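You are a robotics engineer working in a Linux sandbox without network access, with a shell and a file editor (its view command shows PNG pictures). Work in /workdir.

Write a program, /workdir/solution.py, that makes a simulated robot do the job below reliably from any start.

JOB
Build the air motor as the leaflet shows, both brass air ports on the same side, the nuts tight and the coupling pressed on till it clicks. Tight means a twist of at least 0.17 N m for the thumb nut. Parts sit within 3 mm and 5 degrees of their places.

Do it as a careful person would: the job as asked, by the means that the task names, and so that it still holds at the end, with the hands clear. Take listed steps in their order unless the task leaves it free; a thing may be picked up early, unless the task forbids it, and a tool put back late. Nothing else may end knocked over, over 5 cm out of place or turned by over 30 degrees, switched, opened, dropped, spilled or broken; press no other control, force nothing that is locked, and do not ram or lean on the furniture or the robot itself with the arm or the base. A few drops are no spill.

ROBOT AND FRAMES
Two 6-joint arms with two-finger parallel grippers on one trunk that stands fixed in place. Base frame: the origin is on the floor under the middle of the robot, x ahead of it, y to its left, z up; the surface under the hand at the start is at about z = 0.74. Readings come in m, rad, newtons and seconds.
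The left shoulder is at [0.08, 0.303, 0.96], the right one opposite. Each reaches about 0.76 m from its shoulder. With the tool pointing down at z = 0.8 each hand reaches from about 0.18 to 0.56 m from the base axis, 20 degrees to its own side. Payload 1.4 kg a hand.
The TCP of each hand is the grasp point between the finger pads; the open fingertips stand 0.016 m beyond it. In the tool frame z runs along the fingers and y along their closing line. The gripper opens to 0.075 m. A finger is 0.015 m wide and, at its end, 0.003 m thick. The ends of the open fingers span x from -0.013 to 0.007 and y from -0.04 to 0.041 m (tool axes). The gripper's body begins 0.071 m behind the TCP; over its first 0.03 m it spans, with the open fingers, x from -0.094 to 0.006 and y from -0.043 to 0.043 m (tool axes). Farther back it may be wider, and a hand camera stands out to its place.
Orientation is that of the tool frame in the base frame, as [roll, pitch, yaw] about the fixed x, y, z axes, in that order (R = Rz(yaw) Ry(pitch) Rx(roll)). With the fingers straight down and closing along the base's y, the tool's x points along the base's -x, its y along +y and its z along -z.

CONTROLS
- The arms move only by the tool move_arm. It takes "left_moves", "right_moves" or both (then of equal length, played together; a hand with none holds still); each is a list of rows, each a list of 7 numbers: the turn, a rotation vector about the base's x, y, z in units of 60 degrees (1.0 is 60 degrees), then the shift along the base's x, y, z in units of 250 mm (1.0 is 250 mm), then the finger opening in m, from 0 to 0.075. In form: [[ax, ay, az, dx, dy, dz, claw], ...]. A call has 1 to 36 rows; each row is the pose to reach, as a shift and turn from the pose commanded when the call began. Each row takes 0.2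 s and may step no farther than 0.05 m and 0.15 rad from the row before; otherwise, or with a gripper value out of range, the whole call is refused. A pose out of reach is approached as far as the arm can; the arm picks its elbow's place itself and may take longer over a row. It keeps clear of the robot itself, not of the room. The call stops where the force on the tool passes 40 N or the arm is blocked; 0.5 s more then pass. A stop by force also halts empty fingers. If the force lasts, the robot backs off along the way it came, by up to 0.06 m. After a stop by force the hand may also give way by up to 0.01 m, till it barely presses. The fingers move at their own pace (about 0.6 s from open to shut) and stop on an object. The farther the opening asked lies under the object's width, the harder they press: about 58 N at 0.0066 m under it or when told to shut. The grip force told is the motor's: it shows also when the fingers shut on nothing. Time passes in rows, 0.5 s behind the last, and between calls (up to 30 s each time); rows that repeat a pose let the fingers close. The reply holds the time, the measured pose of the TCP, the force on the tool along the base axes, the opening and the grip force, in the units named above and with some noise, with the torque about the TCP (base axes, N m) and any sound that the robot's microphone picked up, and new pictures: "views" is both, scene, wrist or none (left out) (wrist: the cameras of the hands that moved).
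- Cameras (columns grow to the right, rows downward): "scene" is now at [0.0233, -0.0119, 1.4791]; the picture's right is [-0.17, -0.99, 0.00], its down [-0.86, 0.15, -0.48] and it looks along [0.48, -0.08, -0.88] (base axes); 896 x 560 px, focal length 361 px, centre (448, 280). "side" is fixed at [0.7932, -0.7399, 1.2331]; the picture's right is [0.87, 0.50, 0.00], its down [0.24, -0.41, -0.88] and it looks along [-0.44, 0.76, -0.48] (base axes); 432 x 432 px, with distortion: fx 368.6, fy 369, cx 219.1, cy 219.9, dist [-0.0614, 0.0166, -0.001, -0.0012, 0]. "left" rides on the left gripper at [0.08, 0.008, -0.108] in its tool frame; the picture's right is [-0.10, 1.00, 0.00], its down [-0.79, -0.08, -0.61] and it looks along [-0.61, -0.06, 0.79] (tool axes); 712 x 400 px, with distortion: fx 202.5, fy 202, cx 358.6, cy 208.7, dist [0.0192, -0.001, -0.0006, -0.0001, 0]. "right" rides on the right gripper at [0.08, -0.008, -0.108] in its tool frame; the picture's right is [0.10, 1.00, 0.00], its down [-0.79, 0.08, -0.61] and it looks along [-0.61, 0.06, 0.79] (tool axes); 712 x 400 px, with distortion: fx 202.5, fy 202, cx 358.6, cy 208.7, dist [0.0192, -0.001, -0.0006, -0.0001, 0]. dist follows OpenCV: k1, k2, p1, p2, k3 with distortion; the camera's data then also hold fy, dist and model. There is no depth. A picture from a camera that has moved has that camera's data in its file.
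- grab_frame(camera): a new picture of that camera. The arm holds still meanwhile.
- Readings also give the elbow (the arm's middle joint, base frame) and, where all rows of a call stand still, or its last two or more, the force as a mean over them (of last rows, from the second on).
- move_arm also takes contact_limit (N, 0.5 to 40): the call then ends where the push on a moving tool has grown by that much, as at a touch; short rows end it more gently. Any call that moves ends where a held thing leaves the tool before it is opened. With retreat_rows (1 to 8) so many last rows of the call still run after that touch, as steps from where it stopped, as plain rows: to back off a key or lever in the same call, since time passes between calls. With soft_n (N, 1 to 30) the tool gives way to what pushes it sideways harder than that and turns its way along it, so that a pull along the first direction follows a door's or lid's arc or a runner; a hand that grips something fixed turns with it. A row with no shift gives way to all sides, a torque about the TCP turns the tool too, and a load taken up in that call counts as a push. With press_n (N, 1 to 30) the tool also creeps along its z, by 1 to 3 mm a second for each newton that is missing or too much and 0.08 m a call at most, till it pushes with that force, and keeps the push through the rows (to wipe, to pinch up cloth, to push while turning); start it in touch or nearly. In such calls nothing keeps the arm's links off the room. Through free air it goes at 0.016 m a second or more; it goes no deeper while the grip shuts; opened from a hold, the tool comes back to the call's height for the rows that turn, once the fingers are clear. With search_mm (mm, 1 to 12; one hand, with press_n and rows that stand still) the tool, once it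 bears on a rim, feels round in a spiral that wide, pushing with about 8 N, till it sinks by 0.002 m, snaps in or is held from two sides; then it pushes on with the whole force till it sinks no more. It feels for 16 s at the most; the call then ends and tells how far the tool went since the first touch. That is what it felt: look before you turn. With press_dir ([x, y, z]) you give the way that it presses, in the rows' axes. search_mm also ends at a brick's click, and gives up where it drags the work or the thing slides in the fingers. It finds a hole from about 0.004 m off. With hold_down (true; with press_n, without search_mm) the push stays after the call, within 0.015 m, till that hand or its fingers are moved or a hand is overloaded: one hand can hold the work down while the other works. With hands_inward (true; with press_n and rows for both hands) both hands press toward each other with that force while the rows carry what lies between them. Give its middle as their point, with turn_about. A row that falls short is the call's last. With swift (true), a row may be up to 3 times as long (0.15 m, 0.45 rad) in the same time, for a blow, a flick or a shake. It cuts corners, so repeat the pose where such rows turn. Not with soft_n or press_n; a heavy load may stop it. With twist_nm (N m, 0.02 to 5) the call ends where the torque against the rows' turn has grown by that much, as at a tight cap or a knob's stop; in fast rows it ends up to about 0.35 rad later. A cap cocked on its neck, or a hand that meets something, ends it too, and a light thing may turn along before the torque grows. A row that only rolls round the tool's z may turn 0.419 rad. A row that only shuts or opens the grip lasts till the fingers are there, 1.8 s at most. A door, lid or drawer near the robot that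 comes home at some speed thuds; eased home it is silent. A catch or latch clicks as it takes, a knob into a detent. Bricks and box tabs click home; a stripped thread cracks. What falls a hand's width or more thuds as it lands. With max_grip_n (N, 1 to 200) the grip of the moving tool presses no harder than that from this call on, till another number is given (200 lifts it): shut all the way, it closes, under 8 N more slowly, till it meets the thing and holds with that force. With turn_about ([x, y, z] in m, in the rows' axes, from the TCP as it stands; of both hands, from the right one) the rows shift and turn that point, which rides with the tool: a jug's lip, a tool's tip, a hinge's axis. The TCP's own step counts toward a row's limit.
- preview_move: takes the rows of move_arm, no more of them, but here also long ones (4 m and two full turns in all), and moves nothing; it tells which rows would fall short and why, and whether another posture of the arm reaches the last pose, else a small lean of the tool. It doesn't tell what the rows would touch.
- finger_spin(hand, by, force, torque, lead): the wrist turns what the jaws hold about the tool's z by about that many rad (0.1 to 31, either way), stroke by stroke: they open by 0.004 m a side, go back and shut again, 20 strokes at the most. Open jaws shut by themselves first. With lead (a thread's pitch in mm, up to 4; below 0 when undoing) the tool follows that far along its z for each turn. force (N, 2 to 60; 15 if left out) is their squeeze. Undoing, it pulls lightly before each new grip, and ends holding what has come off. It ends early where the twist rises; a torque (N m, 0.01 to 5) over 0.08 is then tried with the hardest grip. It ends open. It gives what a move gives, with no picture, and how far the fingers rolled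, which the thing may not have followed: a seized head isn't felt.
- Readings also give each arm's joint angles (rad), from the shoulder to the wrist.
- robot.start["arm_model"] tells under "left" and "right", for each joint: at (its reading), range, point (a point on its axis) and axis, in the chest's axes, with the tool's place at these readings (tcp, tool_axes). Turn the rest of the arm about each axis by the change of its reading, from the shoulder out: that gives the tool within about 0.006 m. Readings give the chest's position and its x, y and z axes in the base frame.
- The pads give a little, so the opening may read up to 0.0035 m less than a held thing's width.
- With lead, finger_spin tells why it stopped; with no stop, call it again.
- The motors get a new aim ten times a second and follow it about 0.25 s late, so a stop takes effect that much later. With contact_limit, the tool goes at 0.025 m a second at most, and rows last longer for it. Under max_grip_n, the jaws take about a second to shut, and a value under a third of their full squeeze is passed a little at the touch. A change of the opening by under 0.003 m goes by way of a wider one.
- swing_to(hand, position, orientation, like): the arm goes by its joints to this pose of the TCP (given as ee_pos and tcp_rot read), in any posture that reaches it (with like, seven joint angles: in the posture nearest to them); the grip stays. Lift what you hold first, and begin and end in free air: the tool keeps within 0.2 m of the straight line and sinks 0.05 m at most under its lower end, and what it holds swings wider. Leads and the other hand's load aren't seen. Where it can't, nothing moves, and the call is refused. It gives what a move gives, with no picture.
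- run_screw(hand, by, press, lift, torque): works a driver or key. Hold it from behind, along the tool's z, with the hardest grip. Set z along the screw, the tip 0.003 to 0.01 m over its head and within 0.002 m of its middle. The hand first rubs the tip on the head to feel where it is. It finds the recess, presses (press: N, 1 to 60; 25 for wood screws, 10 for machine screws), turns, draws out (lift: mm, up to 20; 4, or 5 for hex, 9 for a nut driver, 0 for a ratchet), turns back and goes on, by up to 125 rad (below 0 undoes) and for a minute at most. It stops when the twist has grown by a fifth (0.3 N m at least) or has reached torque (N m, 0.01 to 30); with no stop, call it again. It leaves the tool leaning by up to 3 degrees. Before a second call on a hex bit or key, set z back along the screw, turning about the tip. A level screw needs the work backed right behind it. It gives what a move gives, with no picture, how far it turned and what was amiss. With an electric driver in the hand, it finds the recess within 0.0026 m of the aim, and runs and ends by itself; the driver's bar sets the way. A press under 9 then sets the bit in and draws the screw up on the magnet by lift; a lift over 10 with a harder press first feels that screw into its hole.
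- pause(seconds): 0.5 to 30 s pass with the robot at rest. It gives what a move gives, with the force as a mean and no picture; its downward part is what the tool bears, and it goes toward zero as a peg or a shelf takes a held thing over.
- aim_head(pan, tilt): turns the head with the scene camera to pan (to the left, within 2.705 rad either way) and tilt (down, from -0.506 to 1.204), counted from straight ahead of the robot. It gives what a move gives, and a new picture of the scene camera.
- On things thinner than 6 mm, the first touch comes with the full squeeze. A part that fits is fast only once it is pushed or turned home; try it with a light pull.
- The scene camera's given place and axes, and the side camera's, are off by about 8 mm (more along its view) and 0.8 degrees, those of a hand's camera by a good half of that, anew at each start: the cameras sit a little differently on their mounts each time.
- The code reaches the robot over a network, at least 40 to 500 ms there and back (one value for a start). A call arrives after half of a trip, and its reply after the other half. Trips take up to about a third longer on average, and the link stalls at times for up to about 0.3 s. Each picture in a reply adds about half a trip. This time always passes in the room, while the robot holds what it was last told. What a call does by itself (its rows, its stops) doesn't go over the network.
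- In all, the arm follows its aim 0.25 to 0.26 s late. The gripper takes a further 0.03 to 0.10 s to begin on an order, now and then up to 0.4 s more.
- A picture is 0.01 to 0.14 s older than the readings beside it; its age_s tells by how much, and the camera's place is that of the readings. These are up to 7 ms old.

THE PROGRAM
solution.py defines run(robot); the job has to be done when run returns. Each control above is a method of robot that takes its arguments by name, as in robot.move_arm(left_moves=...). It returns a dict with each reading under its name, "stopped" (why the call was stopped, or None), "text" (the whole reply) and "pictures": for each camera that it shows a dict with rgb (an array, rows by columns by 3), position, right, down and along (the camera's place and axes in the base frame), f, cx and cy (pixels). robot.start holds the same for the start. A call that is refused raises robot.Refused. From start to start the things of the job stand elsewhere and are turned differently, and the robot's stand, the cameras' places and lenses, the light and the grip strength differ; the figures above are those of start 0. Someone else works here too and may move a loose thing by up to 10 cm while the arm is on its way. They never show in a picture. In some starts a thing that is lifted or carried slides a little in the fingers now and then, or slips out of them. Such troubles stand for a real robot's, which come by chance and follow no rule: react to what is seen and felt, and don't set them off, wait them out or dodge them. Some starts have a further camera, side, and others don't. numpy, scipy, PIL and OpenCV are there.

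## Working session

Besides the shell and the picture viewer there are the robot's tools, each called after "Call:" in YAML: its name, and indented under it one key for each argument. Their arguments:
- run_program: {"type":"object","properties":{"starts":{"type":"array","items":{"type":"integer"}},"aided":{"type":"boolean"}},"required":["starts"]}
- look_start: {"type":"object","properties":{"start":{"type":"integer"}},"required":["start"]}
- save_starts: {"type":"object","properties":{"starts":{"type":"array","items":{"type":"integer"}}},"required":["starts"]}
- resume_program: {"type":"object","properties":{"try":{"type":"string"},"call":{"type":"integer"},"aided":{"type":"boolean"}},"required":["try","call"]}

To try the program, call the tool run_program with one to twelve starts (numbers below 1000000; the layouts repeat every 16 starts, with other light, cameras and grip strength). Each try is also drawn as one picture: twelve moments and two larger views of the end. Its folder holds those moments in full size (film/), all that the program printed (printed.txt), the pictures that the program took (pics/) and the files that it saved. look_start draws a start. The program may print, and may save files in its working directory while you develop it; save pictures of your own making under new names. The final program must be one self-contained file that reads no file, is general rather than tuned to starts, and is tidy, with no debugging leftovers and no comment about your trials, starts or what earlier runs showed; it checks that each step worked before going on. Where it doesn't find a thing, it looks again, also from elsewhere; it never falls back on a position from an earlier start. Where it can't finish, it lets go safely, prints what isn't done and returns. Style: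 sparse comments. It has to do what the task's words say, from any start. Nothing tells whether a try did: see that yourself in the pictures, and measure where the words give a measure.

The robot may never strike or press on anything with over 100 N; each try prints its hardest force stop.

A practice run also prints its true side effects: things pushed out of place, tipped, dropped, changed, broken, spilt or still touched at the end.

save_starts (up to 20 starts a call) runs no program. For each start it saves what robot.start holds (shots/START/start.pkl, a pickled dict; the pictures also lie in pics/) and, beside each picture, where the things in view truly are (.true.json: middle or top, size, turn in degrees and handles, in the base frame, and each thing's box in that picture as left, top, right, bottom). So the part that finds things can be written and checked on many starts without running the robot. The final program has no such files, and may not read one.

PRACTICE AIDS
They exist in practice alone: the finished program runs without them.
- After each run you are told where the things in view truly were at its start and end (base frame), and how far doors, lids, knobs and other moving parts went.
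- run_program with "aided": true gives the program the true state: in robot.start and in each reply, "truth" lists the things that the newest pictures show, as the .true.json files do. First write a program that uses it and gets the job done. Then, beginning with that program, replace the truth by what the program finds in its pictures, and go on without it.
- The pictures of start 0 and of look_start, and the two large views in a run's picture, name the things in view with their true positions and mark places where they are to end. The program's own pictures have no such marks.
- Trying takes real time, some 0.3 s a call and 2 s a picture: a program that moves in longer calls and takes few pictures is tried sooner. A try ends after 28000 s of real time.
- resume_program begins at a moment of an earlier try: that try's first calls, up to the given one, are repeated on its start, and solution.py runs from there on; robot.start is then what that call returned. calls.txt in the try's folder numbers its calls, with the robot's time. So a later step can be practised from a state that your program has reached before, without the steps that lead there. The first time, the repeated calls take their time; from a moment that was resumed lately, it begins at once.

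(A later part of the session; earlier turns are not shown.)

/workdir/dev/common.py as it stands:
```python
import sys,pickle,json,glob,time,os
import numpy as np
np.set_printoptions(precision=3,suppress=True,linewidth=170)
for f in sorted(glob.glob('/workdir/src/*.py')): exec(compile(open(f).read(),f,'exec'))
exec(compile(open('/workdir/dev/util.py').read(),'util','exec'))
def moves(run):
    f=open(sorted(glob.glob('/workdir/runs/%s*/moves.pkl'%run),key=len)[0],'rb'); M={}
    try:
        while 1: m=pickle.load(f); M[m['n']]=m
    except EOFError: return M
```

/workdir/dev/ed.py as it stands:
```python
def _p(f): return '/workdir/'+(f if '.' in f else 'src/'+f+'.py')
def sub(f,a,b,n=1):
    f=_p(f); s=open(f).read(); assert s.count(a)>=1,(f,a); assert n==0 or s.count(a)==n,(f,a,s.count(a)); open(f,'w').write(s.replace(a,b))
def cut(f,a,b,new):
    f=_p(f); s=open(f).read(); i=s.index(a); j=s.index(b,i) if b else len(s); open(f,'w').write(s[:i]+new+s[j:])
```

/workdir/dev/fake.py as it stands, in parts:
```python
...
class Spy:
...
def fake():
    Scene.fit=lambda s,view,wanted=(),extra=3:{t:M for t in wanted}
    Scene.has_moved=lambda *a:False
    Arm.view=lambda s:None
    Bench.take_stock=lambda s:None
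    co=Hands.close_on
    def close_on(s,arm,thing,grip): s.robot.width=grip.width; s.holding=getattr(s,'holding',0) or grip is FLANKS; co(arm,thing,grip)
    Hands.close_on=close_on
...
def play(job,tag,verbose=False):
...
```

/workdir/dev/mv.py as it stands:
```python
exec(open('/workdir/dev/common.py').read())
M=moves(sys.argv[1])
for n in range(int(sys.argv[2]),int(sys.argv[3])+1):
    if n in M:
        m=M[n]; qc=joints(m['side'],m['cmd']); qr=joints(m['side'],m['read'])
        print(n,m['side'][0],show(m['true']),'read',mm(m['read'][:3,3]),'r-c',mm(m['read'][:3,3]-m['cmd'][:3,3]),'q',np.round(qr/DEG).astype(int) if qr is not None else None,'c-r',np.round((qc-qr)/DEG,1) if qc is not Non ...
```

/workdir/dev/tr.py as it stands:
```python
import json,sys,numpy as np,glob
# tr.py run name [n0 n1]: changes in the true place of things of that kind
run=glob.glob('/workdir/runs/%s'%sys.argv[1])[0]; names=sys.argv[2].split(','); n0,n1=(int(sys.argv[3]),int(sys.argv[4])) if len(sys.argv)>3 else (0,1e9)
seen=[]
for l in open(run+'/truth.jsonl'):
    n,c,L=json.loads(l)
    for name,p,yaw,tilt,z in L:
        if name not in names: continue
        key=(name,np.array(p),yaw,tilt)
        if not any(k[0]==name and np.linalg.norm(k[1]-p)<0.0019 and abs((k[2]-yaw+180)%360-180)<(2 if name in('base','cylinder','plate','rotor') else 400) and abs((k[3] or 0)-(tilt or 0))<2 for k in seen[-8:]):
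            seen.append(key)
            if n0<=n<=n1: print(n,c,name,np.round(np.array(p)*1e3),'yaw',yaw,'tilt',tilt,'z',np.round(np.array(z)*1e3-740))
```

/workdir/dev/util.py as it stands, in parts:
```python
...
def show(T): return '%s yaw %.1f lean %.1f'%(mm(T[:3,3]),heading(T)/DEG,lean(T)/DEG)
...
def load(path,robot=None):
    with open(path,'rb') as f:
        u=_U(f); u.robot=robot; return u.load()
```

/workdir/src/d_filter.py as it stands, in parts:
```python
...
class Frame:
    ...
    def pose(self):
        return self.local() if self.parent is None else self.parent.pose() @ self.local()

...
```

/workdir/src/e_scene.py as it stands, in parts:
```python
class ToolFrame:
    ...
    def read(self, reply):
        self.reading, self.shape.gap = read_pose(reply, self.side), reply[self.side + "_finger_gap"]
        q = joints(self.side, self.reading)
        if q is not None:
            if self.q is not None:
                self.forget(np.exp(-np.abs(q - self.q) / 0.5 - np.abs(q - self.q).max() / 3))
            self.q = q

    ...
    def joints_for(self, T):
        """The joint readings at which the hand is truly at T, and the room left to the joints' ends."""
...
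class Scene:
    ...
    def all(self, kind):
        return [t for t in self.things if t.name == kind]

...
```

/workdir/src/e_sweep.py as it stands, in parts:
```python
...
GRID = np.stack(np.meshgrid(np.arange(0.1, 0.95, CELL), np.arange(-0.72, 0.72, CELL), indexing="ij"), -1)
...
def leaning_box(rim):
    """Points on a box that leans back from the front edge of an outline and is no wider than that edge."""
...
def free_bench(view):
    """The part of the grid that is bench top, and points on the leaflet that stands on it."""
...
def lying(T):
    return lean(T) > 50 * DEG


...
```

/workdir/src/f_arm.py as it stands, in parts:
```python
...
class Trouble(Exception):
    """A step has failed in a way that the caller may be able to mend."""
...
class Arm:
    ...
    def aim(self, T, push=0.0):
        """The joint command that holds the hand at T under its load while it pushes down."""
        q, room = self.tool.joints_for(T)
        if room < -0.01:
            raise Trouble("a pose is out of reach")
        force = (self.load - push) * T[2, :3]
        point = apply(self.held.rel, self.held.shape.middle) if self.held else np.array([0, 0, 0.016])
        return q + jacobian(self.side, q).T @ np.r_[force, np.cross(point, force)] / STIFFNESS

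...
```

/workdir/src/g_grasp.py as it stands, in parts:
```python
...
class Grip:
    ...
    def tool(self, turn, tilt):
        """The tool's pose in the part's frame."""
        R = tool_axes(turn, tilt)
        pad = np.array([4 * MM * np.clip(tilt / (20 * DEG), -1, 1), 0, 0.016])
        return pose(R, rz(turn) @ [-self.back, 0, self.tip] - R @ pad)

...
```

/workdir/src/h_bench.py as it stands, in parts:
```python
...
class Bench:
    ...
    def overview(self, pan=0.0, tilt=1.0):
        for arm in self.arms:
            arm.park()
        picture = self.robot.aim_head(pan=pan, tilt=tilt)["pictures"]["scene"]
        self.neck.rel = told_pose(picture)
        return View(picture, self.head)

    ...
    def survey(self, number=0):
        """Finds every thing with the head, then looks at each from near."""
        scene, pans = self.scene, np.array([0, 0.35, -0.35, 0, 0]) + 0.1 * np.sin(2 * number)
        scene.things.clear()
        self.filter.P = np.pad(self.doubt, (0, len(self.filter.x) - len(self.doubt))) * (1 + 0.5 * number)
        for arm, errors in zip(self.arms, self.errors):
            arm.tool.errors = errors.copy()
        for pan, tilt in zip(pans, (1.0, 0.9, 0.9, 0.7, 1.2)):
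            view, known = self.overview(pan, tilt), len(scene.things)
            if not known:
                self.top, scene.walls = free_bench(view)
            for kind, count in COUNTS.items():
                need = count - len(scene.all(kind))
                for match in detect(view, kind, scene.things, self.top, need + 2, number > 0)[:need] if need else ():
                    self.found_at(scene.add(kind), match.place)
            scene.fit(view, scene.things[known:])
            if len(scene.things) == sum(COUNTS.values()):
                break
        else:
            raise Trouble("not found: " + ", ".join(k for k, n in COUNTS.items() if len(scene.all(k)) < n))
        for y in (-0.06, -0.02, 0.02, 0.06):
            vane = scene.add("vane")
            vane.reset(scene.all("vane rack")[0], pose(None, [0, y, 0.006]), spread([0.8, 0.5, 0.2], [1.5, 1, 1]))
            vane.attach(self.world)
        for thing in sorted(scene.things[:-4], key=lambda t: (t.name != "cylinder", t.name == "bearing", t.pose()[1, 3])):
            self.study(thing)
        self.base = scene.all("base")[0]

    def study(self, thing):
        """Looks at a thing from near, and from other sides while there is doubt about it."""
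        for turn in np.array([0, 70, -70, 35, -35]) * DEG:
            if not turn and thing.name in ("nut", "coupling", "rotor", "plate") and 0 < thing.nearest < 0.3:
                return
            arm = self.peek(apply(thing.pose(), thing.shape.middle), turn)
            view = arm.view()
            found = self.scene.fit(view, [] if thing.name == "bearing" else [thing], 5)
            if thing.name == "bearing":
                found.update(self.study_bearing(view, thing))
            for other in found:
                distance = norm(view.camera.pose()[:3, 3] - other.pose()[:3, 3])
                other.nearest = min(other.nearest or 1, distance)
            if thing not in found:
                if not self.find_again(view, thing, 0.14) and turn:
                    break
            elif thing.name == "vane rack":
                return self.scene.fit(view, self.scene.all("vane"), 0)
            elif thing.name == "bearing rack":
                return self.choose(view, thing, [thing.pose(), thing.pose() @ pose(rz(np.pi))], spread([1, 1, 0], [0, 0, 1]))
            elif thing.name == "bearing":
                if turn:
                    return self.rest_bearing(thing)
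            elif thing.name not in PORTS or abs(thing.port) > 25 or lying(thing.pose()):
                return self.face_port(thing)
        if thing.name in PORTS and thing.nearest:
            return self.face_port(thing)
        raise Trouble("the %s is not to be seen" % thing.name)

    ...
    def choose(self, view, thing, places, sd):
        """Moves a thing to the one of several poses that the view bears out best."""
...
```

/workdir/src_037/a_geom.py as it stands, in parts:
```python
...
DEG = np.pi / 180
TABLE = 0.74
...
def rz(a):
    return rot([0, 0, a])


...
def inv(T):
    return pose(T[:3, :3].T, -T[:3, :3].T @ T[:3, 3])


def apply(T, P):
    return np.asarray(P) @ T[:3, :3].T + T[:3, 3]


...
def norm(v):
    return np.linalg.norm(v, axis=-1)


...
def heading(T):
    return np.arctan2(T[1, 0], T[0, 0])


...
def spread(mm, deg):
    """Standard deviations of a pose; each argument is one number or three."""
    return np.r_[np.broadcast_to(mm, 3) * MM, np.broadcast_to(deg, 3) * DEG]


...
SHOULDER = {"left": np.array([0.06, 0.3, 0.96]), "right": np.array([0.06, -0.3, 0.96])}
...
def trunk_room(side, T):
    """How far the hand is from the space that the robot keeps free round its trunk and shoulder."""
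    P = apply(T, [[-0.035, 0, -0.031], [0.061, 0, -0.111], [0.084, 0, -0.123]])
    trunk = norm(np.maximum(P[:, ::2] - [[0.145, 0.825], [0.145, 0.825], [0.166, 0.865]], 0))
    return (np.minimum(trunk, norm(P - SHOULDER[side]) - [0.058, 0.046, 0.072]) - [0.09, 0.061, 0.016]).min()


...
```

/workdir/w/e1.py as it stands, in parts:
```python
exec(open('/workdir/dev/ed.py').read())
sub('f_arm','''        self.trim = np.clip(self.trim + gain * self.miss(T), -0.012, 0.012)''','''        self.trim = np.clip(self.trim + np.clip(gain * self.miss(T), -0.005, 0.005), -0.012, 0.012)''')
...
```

```bash
cd /workdir; grep -A75 "DROP rotor" runs/038_start55/dev.log | cut -c1-200 | sed -n 28,76p; python3 dev/tr.py 038_start55 rotor 255 300
```

```text
 254  501.2   at grip [0.8, 0.8, 1.1]
 255  503.3   closed rotor 0.0354
 257  505.1   look r 0.5s bear 0.77/0.13/1 roto* 0.79/0.44/1 bear 0.73/0.26/0  | drot [0.4, 0.0, 0.1, 0.0, -0.6, 0.0] Ero[2.1, -1.3, 0.1] z8-60 t89
 260  515.3   MOVED rotor rotor [-0.1, -0.1, -2.8, 0.2, 0.7, -0.0] 1.04 > 0.94
 260  515.3   look r 0.7s bear 0.78/0.50/0 coup 0.88/0.63/1 roto* 0.87/0.34/2 bear 0.85/0.65/0  | drot [-0.0, -0.1, -2.7, 0.0, 0.6, -0.0] Ero[2.3, -0.0, -2.6] z26-104 t1
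 263  519.3   look r 0.4s bear 0.75/0.48/4 roto* 0.85/0.34/0 coup 0.94/0.83/0 bear 0.86/0.64/0  | drot [0.0, -0.0, -0.1, 0.0, 0.0, -0.0] Ero[2.3, -0.3, -3.0] z8-85 t1
 265  523.0   set down [0.7, 0.9, 3.4] read-cmd [-3.1, -2.0, -2.0] F [-2.5, -2.4, 0.2] Tq [-0.08, -0.06, -0.04] gap 0.0354
 273  540.3   look l 3.1s cyli 0.86/0.85/1 bear 0.87/0.47/0 roto* 0.46/0.37/1 plat 0.87/0.69/0 nut 0.84/0.59/0 base 0.76/0.07/0  | drot [-0.5, -0.9, 0.3, -0.1, 0.0, 0.0] Ero[1.8, -0.9, -0.4] z0-77 y44
 273  540.3 PICK rotor left 0.72 [358.8, 198.1, 811.0] yaw 179.9 lean 180.0 [345.3, 0.3, 818.3] yaw 150.9 lean 180.0
 275  546.0   look l 1.4s cyli 0.86/0.86/0 plat 0.86/0.92/0 nut 0.88/0.75/0 roto* 0.53/0.52/1  | drot [-0.3, -0.2, -0.1, -0.0, 0.0, -0.7] Ero[1.7, -0.8, -0.4] z0-77 y43
 278  550.3   MOVED rotor rotor [0.0, -0.5, -0.1, -0.0, 0.0, -17.2] 0.74 > 0.69
 278  550.3   look l 1.0s cyli 0.87/0.86/1 plat 0.87/0.85/0 roto* 0.56/0.36/4 nut 0.88/0.69/0  | drot [-0.1, -0.5, 0.0, -0.1, 0.1, -18.8] Ero[1.5, -0.6, -0.4] z0-77 y24
 278  550.3 TROUBLE Trouble('the rotor is not where it was') 
 278  550.3 CHECKPOINT 278 trouble
 283  560.7   look h 2.9s cyli* 0.88/0.70/0 plat* 0.86/0.89/0 bear* 0.84/0.56/0 nut* 0.86/0.69/0 nut* 0.89/0.67/0 roto* 0.61/0.37/0 bear 0.63/0.18/0 coup* 0.88/0.49/0 base 0.79/0.10/0 vane 0.87/0.43/0
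 287  569.0   look l 1.9s cyli 0.87/0.85/1 bear 0.86/0.47/0 roto* 0.49/0.36/2 plat 0.88/0.72/0 nut 0.85/0.62/0 base 0.77/0.08/0  | drot [-0.9, -0.5, -0.0, -0.1, 0.0, -0.4] Ero[1.8, -0.7, -0.4] z0-77 y
 287  569.0 PICK rotor left 0.75 [358.8, 198.3, 811.0] yaw 144.9 lean 180.0 [345.4, 0.3, 818.3] yaw 135.9 lean 180.0
 289  574.6   MOVED rotor rotor [0.3, -0.5, 0.2, -0.1, 0.1, -21.7] 0.86 > 0.75
 289  574.6   look l 0.5s cyli 0.89/0.84/0 bear 0.87/0.53/0 roto* 0.62/0.52/7 plat 0.87/0.86/0  | drot [0.1, -0.4, 0.0, -0.0, -0.0, -23.7] Ero[2.0, -0.6, -0.4] z0-77 y0
 289  574.6 TROUBLE Trouble('the rotor is not where it was') 
 289  574.6 CHECKPOINT 289 trouble
 289  574.6 FAILED Traceback (most recent call last):
  File "solution.py", line 2486, in run
    note('STEP',name); job.attempt(*step); job.done+=1; checkpoint(job,'after '+name); print('ok',name)
                       ~~~~~~~~~~~^^^^^^^
  File "solution.py", line 2340, in attempt
    step(*arguments)
    ~~~~^^^^^^^^^^^^
  File "solution.py", line 2097, in fit_part
    self.insert(seat)
    ~~~~~~~~~~~^^^^^^
  File "solution.py", line 1975, in insert
    self.carry_to(seat)
    ~~~~~~~~~~~~~^^^^^^
  File "solution.py", line 1931, in carry_to
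    plan = self.fetch(self.loose(seat.kind), seat.targets, seat.rise, seat.tilts, seat.headings)
  File "solution.py", line 2457, in _dropfetch
    plan=_fetch(job,thing,*a,**k)
  File "solution.py", line 1844, in fetch
    self.pick(plan)
    ~~~~~~~~~^^^^^^
  File "solution.py", line 1704, in pick
    self.come_to(plan)
    ~~~~~~~~~~~~^^^^^^
  File "solution.py", line 1662, in come_to
    check(0.02)
    ~~~~~^^^^^^
  File "solution.py", line 1658, in check
    raise Trouble("the %s is not where it was" % thing.name)
256 505.1 rotor [372. 189. 774.] yaw 18.0 tilt 89 z [ 8. 60.]
258 514.4 rotor [355. 199. 805.] yaw -104.0 tilt 1 z [ 26. 104.]
261 517.7 rotor [354. 199. 799.] yaw -104.0 tilt 1 z [21. 98.]
262 519.3 rotor [354. 199. 787.] yaw -104.0 tilt 1 z [ 8. 85.]
264 521.6 rotor [356. 200. 782.] yaw -104.0 tilt 1 z [ 3. 81.]
265 523.0 rotor [357. 199. 779.] yaw -104.0 tilt 1 z [ 0. 77.]
```

```bash
cd /workdir; python3 dev/mv.py 038_start50 149 156 | cut -c1-260; cat > /tmp/t50.py <<'E'
exec(open('/workdir/dev/fake.py').read().split("if __name__")[0])
job=load('runs/038_start50/ck153.pkl',Spy()); a=job.left
print(show(a.pose()),a.tool.joints_for(a.pose()),show(a.command),a.adrift, trunk_room('left',a.pose()))
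E
python3 /tmp/t50.py; grep -n "def joints_for" -B3 -A16 src/d_filter.py; for f in runs/037*/dev.log; do grep -A1 "PICK rotor" $f | grep -o "Ero.*" | head -1; done
```

```text
149 l [197.1, 399.8, 865.6] yaw -167.5 lean 180.0 read [194.0, 417.5, 865.5] r-c [-0.2, 0.8, 0.6] q [ 35 -10 140  46   1 -23] c-r [-0.1  0.   0.1 -0.1 -0.   0.4] [0.7, 0.8, 0.2] 
151 l [197.1, 399.8, 865.6] yaw -167.5 lean 180.0 read [194.0, 417.5, 865.5] r-c [-0.1, 0.8, 0.6] q [ 35 -10 140  46   1 -23] c-r [-0.1  0.   0.1 -0.1 -0.   0.4] [0.9, -0.1, -0.8] 
154 l [575.5, 172.2, 858.8] yaw 120.5 lean 160.4 read [578.0, 170.5, 865.2] r-c [-3.0, -1.8, 2.6] q [-13  54  52  55 -13 -46] c-r [ 0.4  0.8 -0.9  0.  -0.6 -0.4] [1.3, -0.7, 0.9] 
156 l [577.6, 172.8, 834.7] yaw 120.2 lean 160.4 read [581.2, 171.1, 841.9] r-c [-1.1, -2.4, 3.8] q [-13  55  55  51 -14 -46] c-r [ 0.5  0.2  0.5 -0.8 -0.6  0. ] [-0.1, 0.0, 0.5] 
[193.0, 387.0, 866.3] yaw -155.7 lean 175.6 (array([ 0.539, -0.188,  2.46 ,  0.818,  0.088, -0.138]), np.float64(-0.03180483522130134)) [191.1, 402.6, 866.0] yaw -157.0 lean 174.2 True -0.0049368023613245715
Ero[3.5, -3.5, -0.7] z0-77 y0
Ero[2.2, -0.8, -0.5] z0-77 y-0
Ero[-3.6, 2.3, -0.5] z0-77 y1
Ero[-1.5, -3.3, -0.5] z0-77 y-0
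Ero[-1.4, -9.1, -0.6] z0-77 y-1
Ero[1.8, -1.8, -0.6] z0-77 y-1
Ero[0.5, -3.5, -0.5] z0-77 y-0
Ero[-2.8, -3.3, -0.5] z0-77 y-1
Ero[-4.1, -4.6, -0.6] z0-77 y-0
Ero[-3.9, -1.1, -0.5] z0-77 y1
```

```bash
cd /workdir; grep -h "slipped out" runs/*/dev.log | grep TROUBLE | sed 's/.*the \(.*\) slipped.*/\1/' | sort | uniq -c; echo; grep -h " PICK " runs/03*/dev.log | awk '{print $4}' | sort | uniq -c; grep "TROUBLE.*slipped out" runs/*/dev.log | cut -c1-110; echo; grep "MOVED" runs/03[3-8]*/dev.log | cut -c6-130 | grep -v "038_" | head -70
```

```text
      2 base
      1 cylinder
      2 plate
      2 rotor

     43 base
     72 bearing
     53 coupling
     60 cylinder
     73 nut
     58 plate
     75 rotor
     86 vane
runs/037_start36/dev.log:  48  125.2 TROUBLE Trouble('the base slipped out of the fingers') 
runs/037_start36/dev.log: 130  298.4 TROUBLE Trouble('the cylinder slipped out of the fingers') 
runs/038_start50/dev.log:  63  150.0 TROUBLE Trouble('the base slipped out of the fingers') 
runs/038_start51/dev.log: 415  718.1 TROUBLE Trouble('the plate slipped out of the fingers') 
runs/038_start53/dev.log: 430  903.4 TROUBLE Trouble('the rotor slipped out of the fingers') 
runs/038_start55/dev.log: 234  459.9 TROUBLE Trouble('the rotor slipped out of the fingers') 
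runs/038_start58/dev.log: 377  732.4 TROUBLE Trouble('the plate slipped out of the fingers') 

033_start16/dev.log: 150  268.1   MOVED cylinder cylinder [-4.2, 3.3, 0.4, 0.1, 0.0, -0.0] 1.27 > 1.26
033_start16/dev.log: 163  287.7   MOVED cylinder cylinder [-0.5, 0.3, -6.6, 0.8, 1.2, -0.4] 1.23 > 0.64
033_start16/dev.log: 163  287.7   MOVED base base [4.1, 18.9, 0.1, 0.3, 0.1, 16.2] 0.94 > 0.29
033_start16/dev.log: 167  293.2   MOVED base base [-0.5, -1.6, 0.6, -0.0, 0.0, 6.2] 1.02 > 0.77
033_start16/dev.log: 253  452.1   MOVED rotor rotor [0.5, 1.6, -1.0, 0.1, -0.0, -9.9] 0.90 > 0.74
033_start18/dev.log:  80  140.1   MOVED bearing bearing [0.1, -1.8, 0.0, -0.0, -0.0, 0.8] 1.03 > 1.01
033_start18/dev.log: 113  193.2   MOVED cylinder cylinder [-1.5, -1.5, -0.1, -0.0, 0.1, 0.3] 1.26 > 1.24
033_start18/dev.log: 117  197.3   MOVED cylinder cylinder [1.0, 1.7, 0.1, 0.0, 0.1, -0.4] 1.26 > 1.26
033_start18/dev.log: 798 1494.1   MOVED base cylinder [-1.4, -1.6, 0.1, 0.0, -0.0, -0.4] 1.30 > 1.28
033_start18/dev.log: 868 1606.2   MOVED coupling coupling [10.2, 1.3, 0.1, 0.0, -0.0, 0.1] 1.07 > 0.22
033_start19/dev.log: 842 1505.1   MOVED coupling coupling [1.3, -1.7, -0.3, -0.0, 0.0, 0.3] 1.28 > 1.23
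033_start21/dev.log:  96  188.2   MOVED cylinder cylinder [-1.2, 0.8, -7.0, 0.8, 1.0, 0.0] 1.17 > 0.46
033_start21/dev.log: 116  227.3   MOVED rotor rotor [-0.0, -0.1, 0.0, 0.0, 0.1, -11.7] 0.96 > 0.75
033_start27/dev.log: 126  231.1   MOVED bearing bearing [-0.6, 1.1, 0.9, 3.8, 2.2, -0.0] 0.70 > 0.63
035_start19/dev.log:1003 1734.7   MOVED coupling coupling [0.9, -1.9, -0.2, -0.0, 0.0, 0.9] 1.24 > 1.22
035_start19/dev.log:1006 1737.8   MOVED coupling coupling [0.4, 1.9, -0.5, -0.0, 0.0, -1.3] 1.23 > 1.23
035_start23/dev.log: 506  915.5   MOVED base plate [-1.3, -1.1, 0.1, -0.0, -0.0, 8.0] 1.19 > 0.91
037_start32/dev.log: 164  322.3   MOVED cylinder cylinder [-1.0, -0.8, -6.4, -0.8, 1.4, -0.1] 1.38 > 0.67
037_start32/dev.log: 784 1566.3   MOVED base cylinder [-1.8, -1.4, -0.3, 0.1, 0.0, -0.6] 1.37 > 1.35
037_start33/dev.log: 333  650.2   MOVED base cylinder [-1.1, 1.2, 0.1, -0.0, 0.1, -0.1] 0.88 > 0.87
037_start34/dev.log: 161  336.9   MOVED rotor rotor [-0.3, 0.4, -0.3, -0.1, -0.0, -11.6] 0.86 > 0.66
037_start34/dev.log: 886 1817.6   MOVED coupling coupling [1.9, 0.9, -0.3, 0.0, 0.0, 0.9] 0.98 > 0.92
037_start34/dev.log: 893 1826.1   MOVED coupling coupling [1.5, 1.1, -0.5, -0.0, 0.1, 3.1] 1.02 > 0.94
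037_start38/dev.log: 182  322.6   MOVED vane vane [-2.3, 0.1, 1.4, -0.0, 3.0, 0.0] 0.97 > 0.89
037_start38/dev.log: 279  491.7   MOVED vane vane [-2.5, 0.1, 1.6, 0.0, 3.2, 0.0] 1.07 > 1.03
037_start38/dev.log: 483  816.5   MOVED nut nut [0.9, -1.5, 0.0, -0.0, -0.0, -0.3] 1.25 > 1.25
037_start41/dev.log: 109  236.8   MOVED cylinder cylinder [0.4, 0.2, -6.6, 0.5, -0.9, 0.1] 1.24 > 0.58
037_start41/dev.log: 259  532.5   MOVED vane vane [2.1, -1.5, 0.0, -0.0, 0.0, 0.0] 1.19 > 1.17
037_start41/dev.log: 419  833.2   MOVED bearing bearing [1.1, 1.4, -0.1, 0.0, 0.0, 0.1] 0.94 > 0.93
037_start41/dev.log: 662 1425.0   MOVED base cylinder [1.9, -0.9, 0.3, 0.0, -0.0, -0.3] 1.32 > 1.23
037_start42/dev.log: 329  612.1   MOVED base cylinder [-0.8, 1.4, 0.2, 0.0, -0.0, 0.4] 0.93 > 0.91
037_start42/dev.log: 548  978.4   MOVED nut nut [3.1, -0.2, 0.2, 0.1, 2.6, 0.0] 1.39 > 1.25
037_start42/dev.log: 784 1553.4   MOVED base cylinder [1.6, -0.3, 0.1, 0.1, -0.0, 0.3] 1.26 > 1.19
037_start43/dev.log: 346  720.2   MOVED base cylinder [-0.9, 1.3, 0.2, 0.0, -0.0, 0.0] 0.97 > 1.00
037_start43/dev.log: 412  848.1   MOVED bearing bearing [0.0, 1.8, -0.2, 0.0, 0.0, -0.1] 1.12 > 1.11
037_start43/dev.log: 668 1496.9   MOVED base cylinder [2.2, -0.7, 0.2, 0.0, -0.1, 0.0] 1.35 > 1.30
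037_start44/dev.log: 337  629.8   MOVED base cylinder [0.7, -1.4, 0.4, -0.0, 0.1, 0.3] 0.95 > 0.94
037_start46/dev.log: 336  579.6   MOVED base cylinder [-0.9, 1.6, 0.2, 0.1, 0.1, 0.3] 0.92 > 0.91
037_start46/dev.log: 568 1031.0   MOVED base plate [-2.8, 0.6, -0.9, 0.1, -0.1, -3.1] 1.07 > 1.01
```

```bash
cd /workdir; cat > /tmp/e3.py <<'E'
exec(open('/workdir/dev/ed.py').read())
sub('f_arm','''        if room < -0.01:
            raise Trouble("a pose is out of reach")''','''        if q is None or room < -0.01 and room < self.tool.joints_for(self.pose())[1] - 0.01:
            raise Trouble("a pose is out of reach")''')
sub('h_bench','''        self.base = scene.all("base")[0]
''','''        self.base = scene.all("base")[0]
        self.top, scene.walls = free_bench(self.overview(pans[0]))
''')
sub('h_bench','''            elif thing.name == "bearing":
                if turn:''','''            elif thing.name == "rotor" and not lying(thing.pose()):
                places = [thing.pose() @ pose(rz(a)) for a in np.arange(-45, 45, 15) * DEG]
                return self.choose(view, thing, places, spread([1, 1, 0], [0, 0, 5]))
            elif thing.name == "bearing":
                if turn:''')
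E
python3 /tmp/e3.py; sed -n 1,116p src/d_filter.py | grep -n "class ToolFrame" -A50 | tail -42; cat dev/hook.py | head -120
```

```text
# ---- dev hook
np.set_printoptions(precision=3,suppress=True,linewidth=170)
_log=open('dev.log','a',buffering=1)
_tl=open('truth.jsonl','a',buffering=1); RING=[]
class Spy:
    def __init__(s,robot,n=0): s.r=robot; s.n=n; s.start=robot.start; s.Refused=robot.Refused; s.clock=0; s.truth=None; s.all={}
    def __getattr__(s,k):
        f=getattr(s.r,k)
        def g(**kw):
            r=f(**kw); s.n+=1; s.clock=r.get('clock',s.clock); s.truth=r.get('truth',s.truth); s.all.update({(t['name'],*np.round(t['centre'][:2],2)):t for t in r.get('truth',[])})
            if r.get('truth'): print(json.dumps([s.n,s.clock,[[t['name'].split()[-1],t['centre'],t.get('yaw'),t.get('tilt'),t['foot_top_z']] for t in r['truth']]]),file=_tl)
            extra=[l for l in r['text'].split('\n') if not l.startswith(('left_','right_','clock','chest','head','left joints','right joints','truth'))]
            if k!='grab_frame' and (extra or r['stopped']): note('  <%s>'%k,extra)
            return r
        return g
SPY=None
def note(*w):
    print('%4d %6.1f'%(SPY.n,SPY.clock),*w,file=_log)
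    if w[0] in ('TROUBLE','FAILED'):
        for n,b in RING: open('v%04d.pkl'%n,'wb').write(b)
        RING.clear(); checkpoint(SPY.job,'trouble')
_fit=Scene.fit
def err(t):
    if not SPY.truth or "rack" in t.name: return ''
    c=apply(t.pose(),[0,-0.0015*(t.name in('base','cylinder')),t.shape.height/2]); L=[x for x in SPY.truth if x['name'].split()[-1]==t.name]
    if not L: return '?'
    x=min(L,key=lambda x:norm(c-x['centre'])); return 'E%s%s z%.0f-%.0f'%(t.name[:2],mm(c-x['centre']),*(np.array(x['foot_top_z'])*1e3-740))+(' t%s'%x['tilt'] if x['tilt'] else '')+(' y%.0f'%(wrap(heading(t.pose())-x['yaw']*DEG,t.shape.period)/DEG) if t.shape.period else '')
def _spyfit(s,view,wanted=(),extra=3):
    kw=dict(extra=extra)
    snap=io.BytesIO(); _P(snap).dump((s,view,wanted,kw)); open('v%04d.pkl'%SPY.n,'wb').write(snap.getvalue()) if SNAP else 0
    RING.append((SPY.n,snap.getvalue())); del RING[:-5]
    t0=time.time(); before=view.camera.pose(); rel={t:inv(before)@t.pose() for t in wanted}; found=_fit(s,view,wanted,**kw); after=view.camera.pose()
    outs=[Outline(view,t,s.things+s.tools) for t in dict.fromkeys([*found,*wanted])]
    note('  look',getattr(view.camera.parent,'side','head')[0],'%.1fs'%(time.time()-t0),' '.join('%s%s %.2f/%.2f/%.0f'%(t.name[:4],'*'*(t in wanted),m.share,m.tint,m.surprise) for t,m in found.items()),'MISS' if set(wanted)-set(found) else '',*[t.name for t in wanted if t not in found],
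         *['| d%s %s'%(t.name[:3],f6(twist(rel[t],inv(after)@t.pose()))) for t in wanted[:1]],*[err(t) for t in wanted[:2]])
    cv2.imwrite('raw%04d.png'%SPY.n,view.rgb[...,::-1]) if SNAP else 0; cv2.imwrite('o%04d.jpg'%SPY.n,draw(view,[(o,o.rel) for o in outs if len(o.P)]),[1,90])
    return found
Scene.fit=_spyfit
SNAP=False
_play=Arm.play
def _spyplay(s,commands,opening=None,**kw):
    r=_play(s,commands,opening,**kw)
    with open('moves.pkl','ab') as f: pickle.dump(dict(n=SPY.n,side=s.side,cmd=s.command,read=s.tool.reading,F=r[s.side+'_wrist_force'],Tq=r[s.side+'_torque'],held=s.held and s.held.name,kw=kw,true=s.pose()),f)
    return r
Arm.play=_spyplay
def checkpoint(job,name=''):
    save(job,'ck%d.pkl'%SPY.n); note('CHECKPOINT',SPY.n,name)
def from_truth(job,T):
    sc=job.scene
    for n in 'base cylinder plate rotor nut coupling bearing vane'.split():
        for t in T.get(n,[]):
            Tt=pose(rz(t['yaw']*DEG),[*t['centre'][:2],t['foot_top_z'][0]])
            if n in('base','cylinder'): Tt=Tt@pose(None,[0,0.0015,0])
            sc.add(n,Tt,spread([0.6,0.6,0.05 if n not in('bearing','vane') else 0.3],[0.05,0.05,0.5 if SHAPES[n].period else 0.01] if n!='vane' else [1.5,1,1]))
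    v=np.mean([t['centre'] for t in T['vane']],0); a=rz(T['vane'][0]['yaw']*DEG)
    sc.add('vane rack',pose(a,[*v[:2],0.74]),spread([1,1,0.05],[0.05,0.05,0.5]))
    b=np.mean([t['centre'] for t in T['bearing']],0)
    sc.add('bearing rack',pose(a,np.r_[b[:2],0.74]+a@[0,0.03,0]),spread([1,1,0.05],[0.05,0.05,0.5]))
    sc.walls=np.array([[0.71+0.6*z,y,0.74+z] for z in np.arange(0,0.27,0.02) for y in np.arange(-0.2,0.2,0.02)])
def state(arm): 
    r=arm.reply; s=arm.side
    return 'read-cmd %s F %s Tq %s gap %.4f'%(mm(arm.tool.reading[:3,3]-arm.command[:3,3]),r[s+'_wrist_force'],r[s+'_torque'],r[s+'_finger_gap'])
def begin(robot,resume=None):
    global SPY
    SPY=Spy(robot,int(resume.split('ck')[-1][:-4]) if resume else 0)
    SPY.job=load('/workdir/runs/'+resume,SPY) if resume else Job(SPY)
    return SPY.job
```

```bash
cd /workdir; cat > dev/t_rand.py <<'E'
exec(open('/workdir/dev/fake.py').read().split("if __name__")[0])
CKS=open('dev/cks.txt').read().split()
def layout(seed):
    rng=np.random.default_rng(seed); job=load(CKS[1+seed%14],Spy()); upgrade(job); sc=job.scene
    while 1:
        yaw=rng.choice([0]*8+[45,-45])*DEG; off=[rng.choice([0,0,0,0,0.05]),rng.choice([-.1,-.05,0,0,.05,.05,.1,.2]),0]
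        B=pose(rz(yaw),off) if not yaw else pose(rz(yaw),np.array([0.378,0.375*np.sign(yaw),0])-rz(yaw)@[0.525,0.2*np.sign(yaw),0])
        L=B@pose(rz(rng.uniform(-15,15)*DEG),[rng.uniform(0.61,0.69),rng.uniform(-0.12,0.12),0])
        rim=np.array([(0,y,0) for y in np.arange(-.21,.211,.012)]+[(x,y,0) for x in np.arange(0,.25,.012) for y in(-.21,.21)]); rim=apply(L,rim)[:,:2]
        sc.walls=leaning_box(rim)
        for k,y in (('bearing rack',0.2),('vane rack',-0.21)):
            r=sc.all(k)[0]; D=B@pose(None,[0.525 if k[0]=='b' else 0.52,y,TABLE])@inv(r.pose()@pose(rz(np.pi*(np.cos(heading(r.pose()))<0))))
            for t in [r]+sc.all(k.split()[0]): t.rel=D@t.rel
        done=[apply(t.pose(),t.shape.skin)[::5,:2] for t in sc.things if 'rack' in t.name]
        if min(norm(P[:,None]-rim[None]).min() for P in done)<0.03: continue
        done.append(rim); ok=all(min(norm(t.pose()[:2,3]-s[:2]) for s in SHOULDER.values())<0.66 for t in sc.all('vane')+sc.all('bearing'))
        for t in sc.things:
            if t.name in('vane','bearing') or 'rack' in t.name: continue
            while 1:
                t.rel=B@pose(rz(rng.uniform(-3.14,3.14)*bool(t.shape.period)),[rng.uniform(.25,.72),rng.uniform(-.46,.38),TABLE]); P=apply(t.rel,t.shape.skin)[::5,:2]; q=apply(inv(L),t.rel[:3,3])
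                if min(norm(P[:,None]-Q[None]).min() for Q in done)>0.022 and not(q[0]>0 and abs(q[1])<0.26): break
            done.append(P); d=min(norm(t.rel[:2,3]-s[:2]) for s in SHOULDER.values()); ok&=0.19<d<FAR and t.rel[0,3]>0.23
        if ok: break
    G=apply(inv(B),np.dstack([GRID,0*GRID[...,0]])); q=apply(inv(L),np.dstack([GRID,0*GRID[...,0]]))
    job.top=((G[...,0]>0.2)&(G[...,0]<0.88)&(abs(G[...,1])<0.6)&~((q[...,0]>-0.01)&(abs(q[...,1])<0.24))).astype(np.uint8)
    return job,'%d yaw%.0f'%(seed,yaw/DEG)
FAR=0.68
_up=upgrade
if __name__=='__main__':
    for a in sys.argv[1:]:
      if a=='-v': continue
      for seed in range(*map(int,a.split(':'))) if ':' in a else [int(a)]:
        upgrade=_up; job,tag=layout(seed); upgrade=lambda j:0
        res=play(job,tag,'-v' in sys.argv)
        if res!='ok' and job.scene.all('base'):
            print('     ',' '.join('%s%s%.0f'%(t.name[:3],np.round(t.pose()[:2,3]*1e3).astype(int).tolist(),heading(t.pose())/DEG) for t in job.scene.things if t.name!='vane' and t not in job.built),flush=True)
E
(timeout 560 python3 dev/t_rand.py 0:40 > w/r0.txt 2>&1 &) ; timeout 560 python3 dev/t_rand.py 40:80 > w/r1.txt 2>&1; cat w/r0.txt w/r1.txt | cut -c1-250
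```

```text
0 yaw0 ok 35s cpu, 1047s, 549 calls [340.0, 0.0] baR0 beL8 cyR20 roL45 vaR30 vaL30 vaL30 vaR30 plL0 beL0 nuR0 nuL10 coL10 relays 0
1 yaw0 ok 32s cpu, 1032s, 547 calls [340.0, -20.0] baR0 beL0 cyL0 roL30 vaL30 vaR30 vaR30 vaR30 plL0 beL28 nuR0 nuR10 coR10 relays 0
2 yaw0 ok 31s cpu, 1087s, 568 calls [360.0, -20.0] nuR0 baR50 beL20 cyR0 roR20 vaR30 vaR30 vaR30 vaR30 plR0 beL0 nuR10 nuR10 coR10 relays 0
3 yaw0 FAILED placing the base: Trouble('no hand can take the base') 2s cpu, 30s, 17 calls [340.0, 0.0] nuR30 relays 2
      cyl[713, -324]93 pla[485, -7]126 nut[359, -200]15 nut[429, 62]0 cou[651, 222]0 bea[580, 264]0 bea[575, 195]0 bea[575, 250]-0 van[570, -160]-0 bas[733, -237]24 rot[379, 400]126
4 yaw0 ok 37s cpu, 1076s, 565 calls [340.0, 0.0] baL0 beL0 cyL50 cyL0 roR30 vaR30 vaR30 vaR30 vaR30 plR20 beL27 nuR20 nuR10 coL10 relays 1
5 yaw0 ok 29s cpu, 1069s, 565 calls [340.0, 0.0] baR0 beL30 cyR10 roR10 vaR30 vaR30 vaR30 vaR30 plL0 beL30 nuL10 nuR30 coL52 coL0 relays 1
6 yaw0 ok 42s cpu, 1090s, 578 calls [340.0, 0.0] baR50 beL0 cyR0 roR10 vaR30 vaR30 vaR30 vaR30 plL0 beL0 nuR0 nuR30 coR38 coR0 relays 1
7 yaw0 FAILED placing the base: Trouble('no hand can take the base') 0s cpu, 0s, 0 calls [340.0, 0.0]  relays 1
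      cyl[477, -165]25 pla[318, 226]-94 nut[312, -197]0 nut[358, 302]0 cou[501, -70]0 bea[575, 145]0 bea[575, 95]0 bea[575, 150]-0 van[570, -260]-0 bas[727, -383]95 rot[302, 123]156
8 yaw0 ok 52s cpu, 1072s, 554 calls [340.0, 0.0] baR0 beL0 cyR0 roL0 vaR30 vaR30 vaR30 vaR30 plR0 beL18 nuR0 nuR0 coL10 relays 0
9 yaw0 ok 50s cpu, 1058s, 561 calls [340.0, 0.0] baL0 beL0 cyL50 cyL0 roR45 vaL30 vaR30 vaL30 vaR30 plL0 beL0 nuL45 nuL0 coL0 relays 1
10 yaw0 FAILED the cylinder: Trouble('no hand can take the cylinder') 3s cpu, 76s, 43 calls [340.0, 0.0] baR38 beL0 relays 1
      cyl[739, -338]118 pla[365, 301]88 nut[372, -250]-0 nut[459, -335]-0 cou[506, 22]0 bea[574, 194]0 bea[575, 200]-0 van[569, -210]-0 rot[661, 369]-96
11 yaw0 ok 41s cpu, 1045s, 549 calls [340.0, 0.0] baL0 beL0 cyR10 roL0 vaR30 vaR30 vaR30 vaR30 plL0 beL0 nuL10 nuL30 coR0 relays 0
12 yaw0 ok 45s cpu, 1049s, 561 calls [360.0, 20.0] baL45 baL0 beL0 cyR0 roL0 vaL30 vaL30 vaL30 vaR30 plR30 beL0 nuL10 nuL10 coR10 relays 1
13 yaw0 ok 47s cpu, 1057s, 553 calls [340.0, 0.0] baR10 beL0 cyR0 roL10 vaR30 vaR30 vaR30 vaR30 plR10 beL10 nuL0 nuR30 coL0 relays 0
14 yaw0 ok 38s cpu, 1100s, 569 calls [340.0, 0.0] baL0 beL9 cyR20 roL30 vaR30 vaR30 vaR30 vaR30 plR45 plR0 beL0 nuR30 nuL30 coL0 relays 1
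15 yaw0 ok 35s cpu, 1043s, 549 calls [340.0, 0.0] baL10 beL0 cyL0 roL0 vaR30 vaR30 vaR30 vaR30 plL0 beL28 nuR0 nuL10 coR0 relays 0
16 yaw0 ok 35s cpu, 1075s, 566 calls [340.0, 40.0] baL10 beL0 cyR30 cyR0 roL38 vaR30 vaR30 vaR30 vaR30 plL0 beL0 nuL0 nuR10 coL0 relays 1
40 yaw0 ok 38s cpu, 1011s, 543 calls [340.0, 40.0] baL0 beL0 cyR10 roR0 vaL30 vaL30 vaL30 vaR30 plL0 beL0 nuL10 nuL10 coL0 relays 0
41 yaw0 ok 35s cpu, 1059s, 563 calls [360.0, -20.0] baL0 beL0 cyL30 roL0 vaR30 vaR30 vaL30 vaR30 plR45 plR0 beL10 nuL10 nuR20 coL0 relays 1
42 yaw0 ok 35s cpu, 1076s, 565 calls [320.0, -40.0] roR0 baR10 beL28 cyR0 roR0 vaR30 vaR30 vaR30 vaR30 plL0 beL0 nuR0 nuR20 coL0 relays 0
43 yaw0 ok 39s cpu, 1103s, 584 calls [340.0, 0.0] baR0 beL0 cyL0 roL10 vaR30 vaR30 vaR30 vaR30 plR0 beL28 nuR0 nuR52 nuR10 coR30 coR0 relays 2
44 yaw0 ok 35s cpu, 1070s, 565 calls [360.0, 20.0] baR0 beL0 cyL0 roL0 vaR30 vaR30 vaR30 vaR30 plL45 plL0 beL0 nuL0 nuR30 coL0 relays 1
45 yaw0 ok 54s cpu, 1095s, 577 calls [340.0, 0.0] baR50 beL0 cyL0 roR0 vaL30 vaR30 vaL30 vaR30 plL0 beL20 nuR20 nuL0 coR52 coR0 relays 1
46 yaw0 ok 48s cpu, 1082s, 568 calls [340.0, 0.0] baR0 beL30 cyR45 cyR10 roR10 vaR30 vaR30 vaR30 vaR30 plR0 beL27 nuR0 nuR30 coR0 relays 1
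47 yaw0 FAILED placing the base: Trouble('no hand can take the base') 1s cpu, 0s, 0 calls [340.0, 0.0]  relays 1
      cyl[344, 311]-64 pla[334, 220]5 nut[454, -149]0 nut[674, -247]0 cou[279, 53]0 bea[525, 196]-1 bea[525, 245]-1 bea[525, 250]0 van[520, -160]0 bas[674, 425]-27 rot[564, -30]126
48 yaw0 ok 45s cpu, 1073s, 567 calls [340.0, 0.0] baR0 beL0 cyL30 roR45 vaR30 vaR30 vaR30 vaR30 plR0 beL0 nuL10 nuR30 coL30 coL0 relays 1
49 yaw0 ok 45s cpu, 1066s, 565 calls [340.0, 0.0] baR0 beL0 cyL30 roL0 vaR30 vaR30 vaR30 vaR30 plL0 beL0 nuL10 nuR10 coR30 coR0 relays 1
50 yaw0 FAILED tightening nut 2: Trouble('no hand can hold the motor') 41s cpu, 976s, 503 calls [360.0, -20.0] roR10 baR38 beL0 cyR0 roR0 vaR30 vaR30 vaR30 vaR30 plL0 beL18 nuL10 nuR10 relays 0
      cou[361, -204]-0 bea[525, 250]-180 van[520, -160]0
51 yaw0 ok 44s cpu, 1137s, 599 calls [340.0, 0.0] plR0 baR38 baR0 beL0 cyL45 cyL0 roR0 vaR30 vaR30 vaR30 vaR30 plR0 beL0 nuR10 nuR10 coL0 relays 2
52 yaw0 ok 40s cpu, 1038s, 547 calls [340.0, 0.0] baL0 beL0 cyL30 roL0 vaL30 vaR30 vaL30 vaR30 plL0 beL0 nuR0 nuL0 coR10 relays 0
53 yaw0 ok 32s cpu, 1079s, 567 calls [340.0, 0.0] baR0 beL0 cyL38 cyL0 roL38 vaR30 vaR30 vaR30 vaR30 plR30 beL0 nuL10 nuL30 coL0 relays 1
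```

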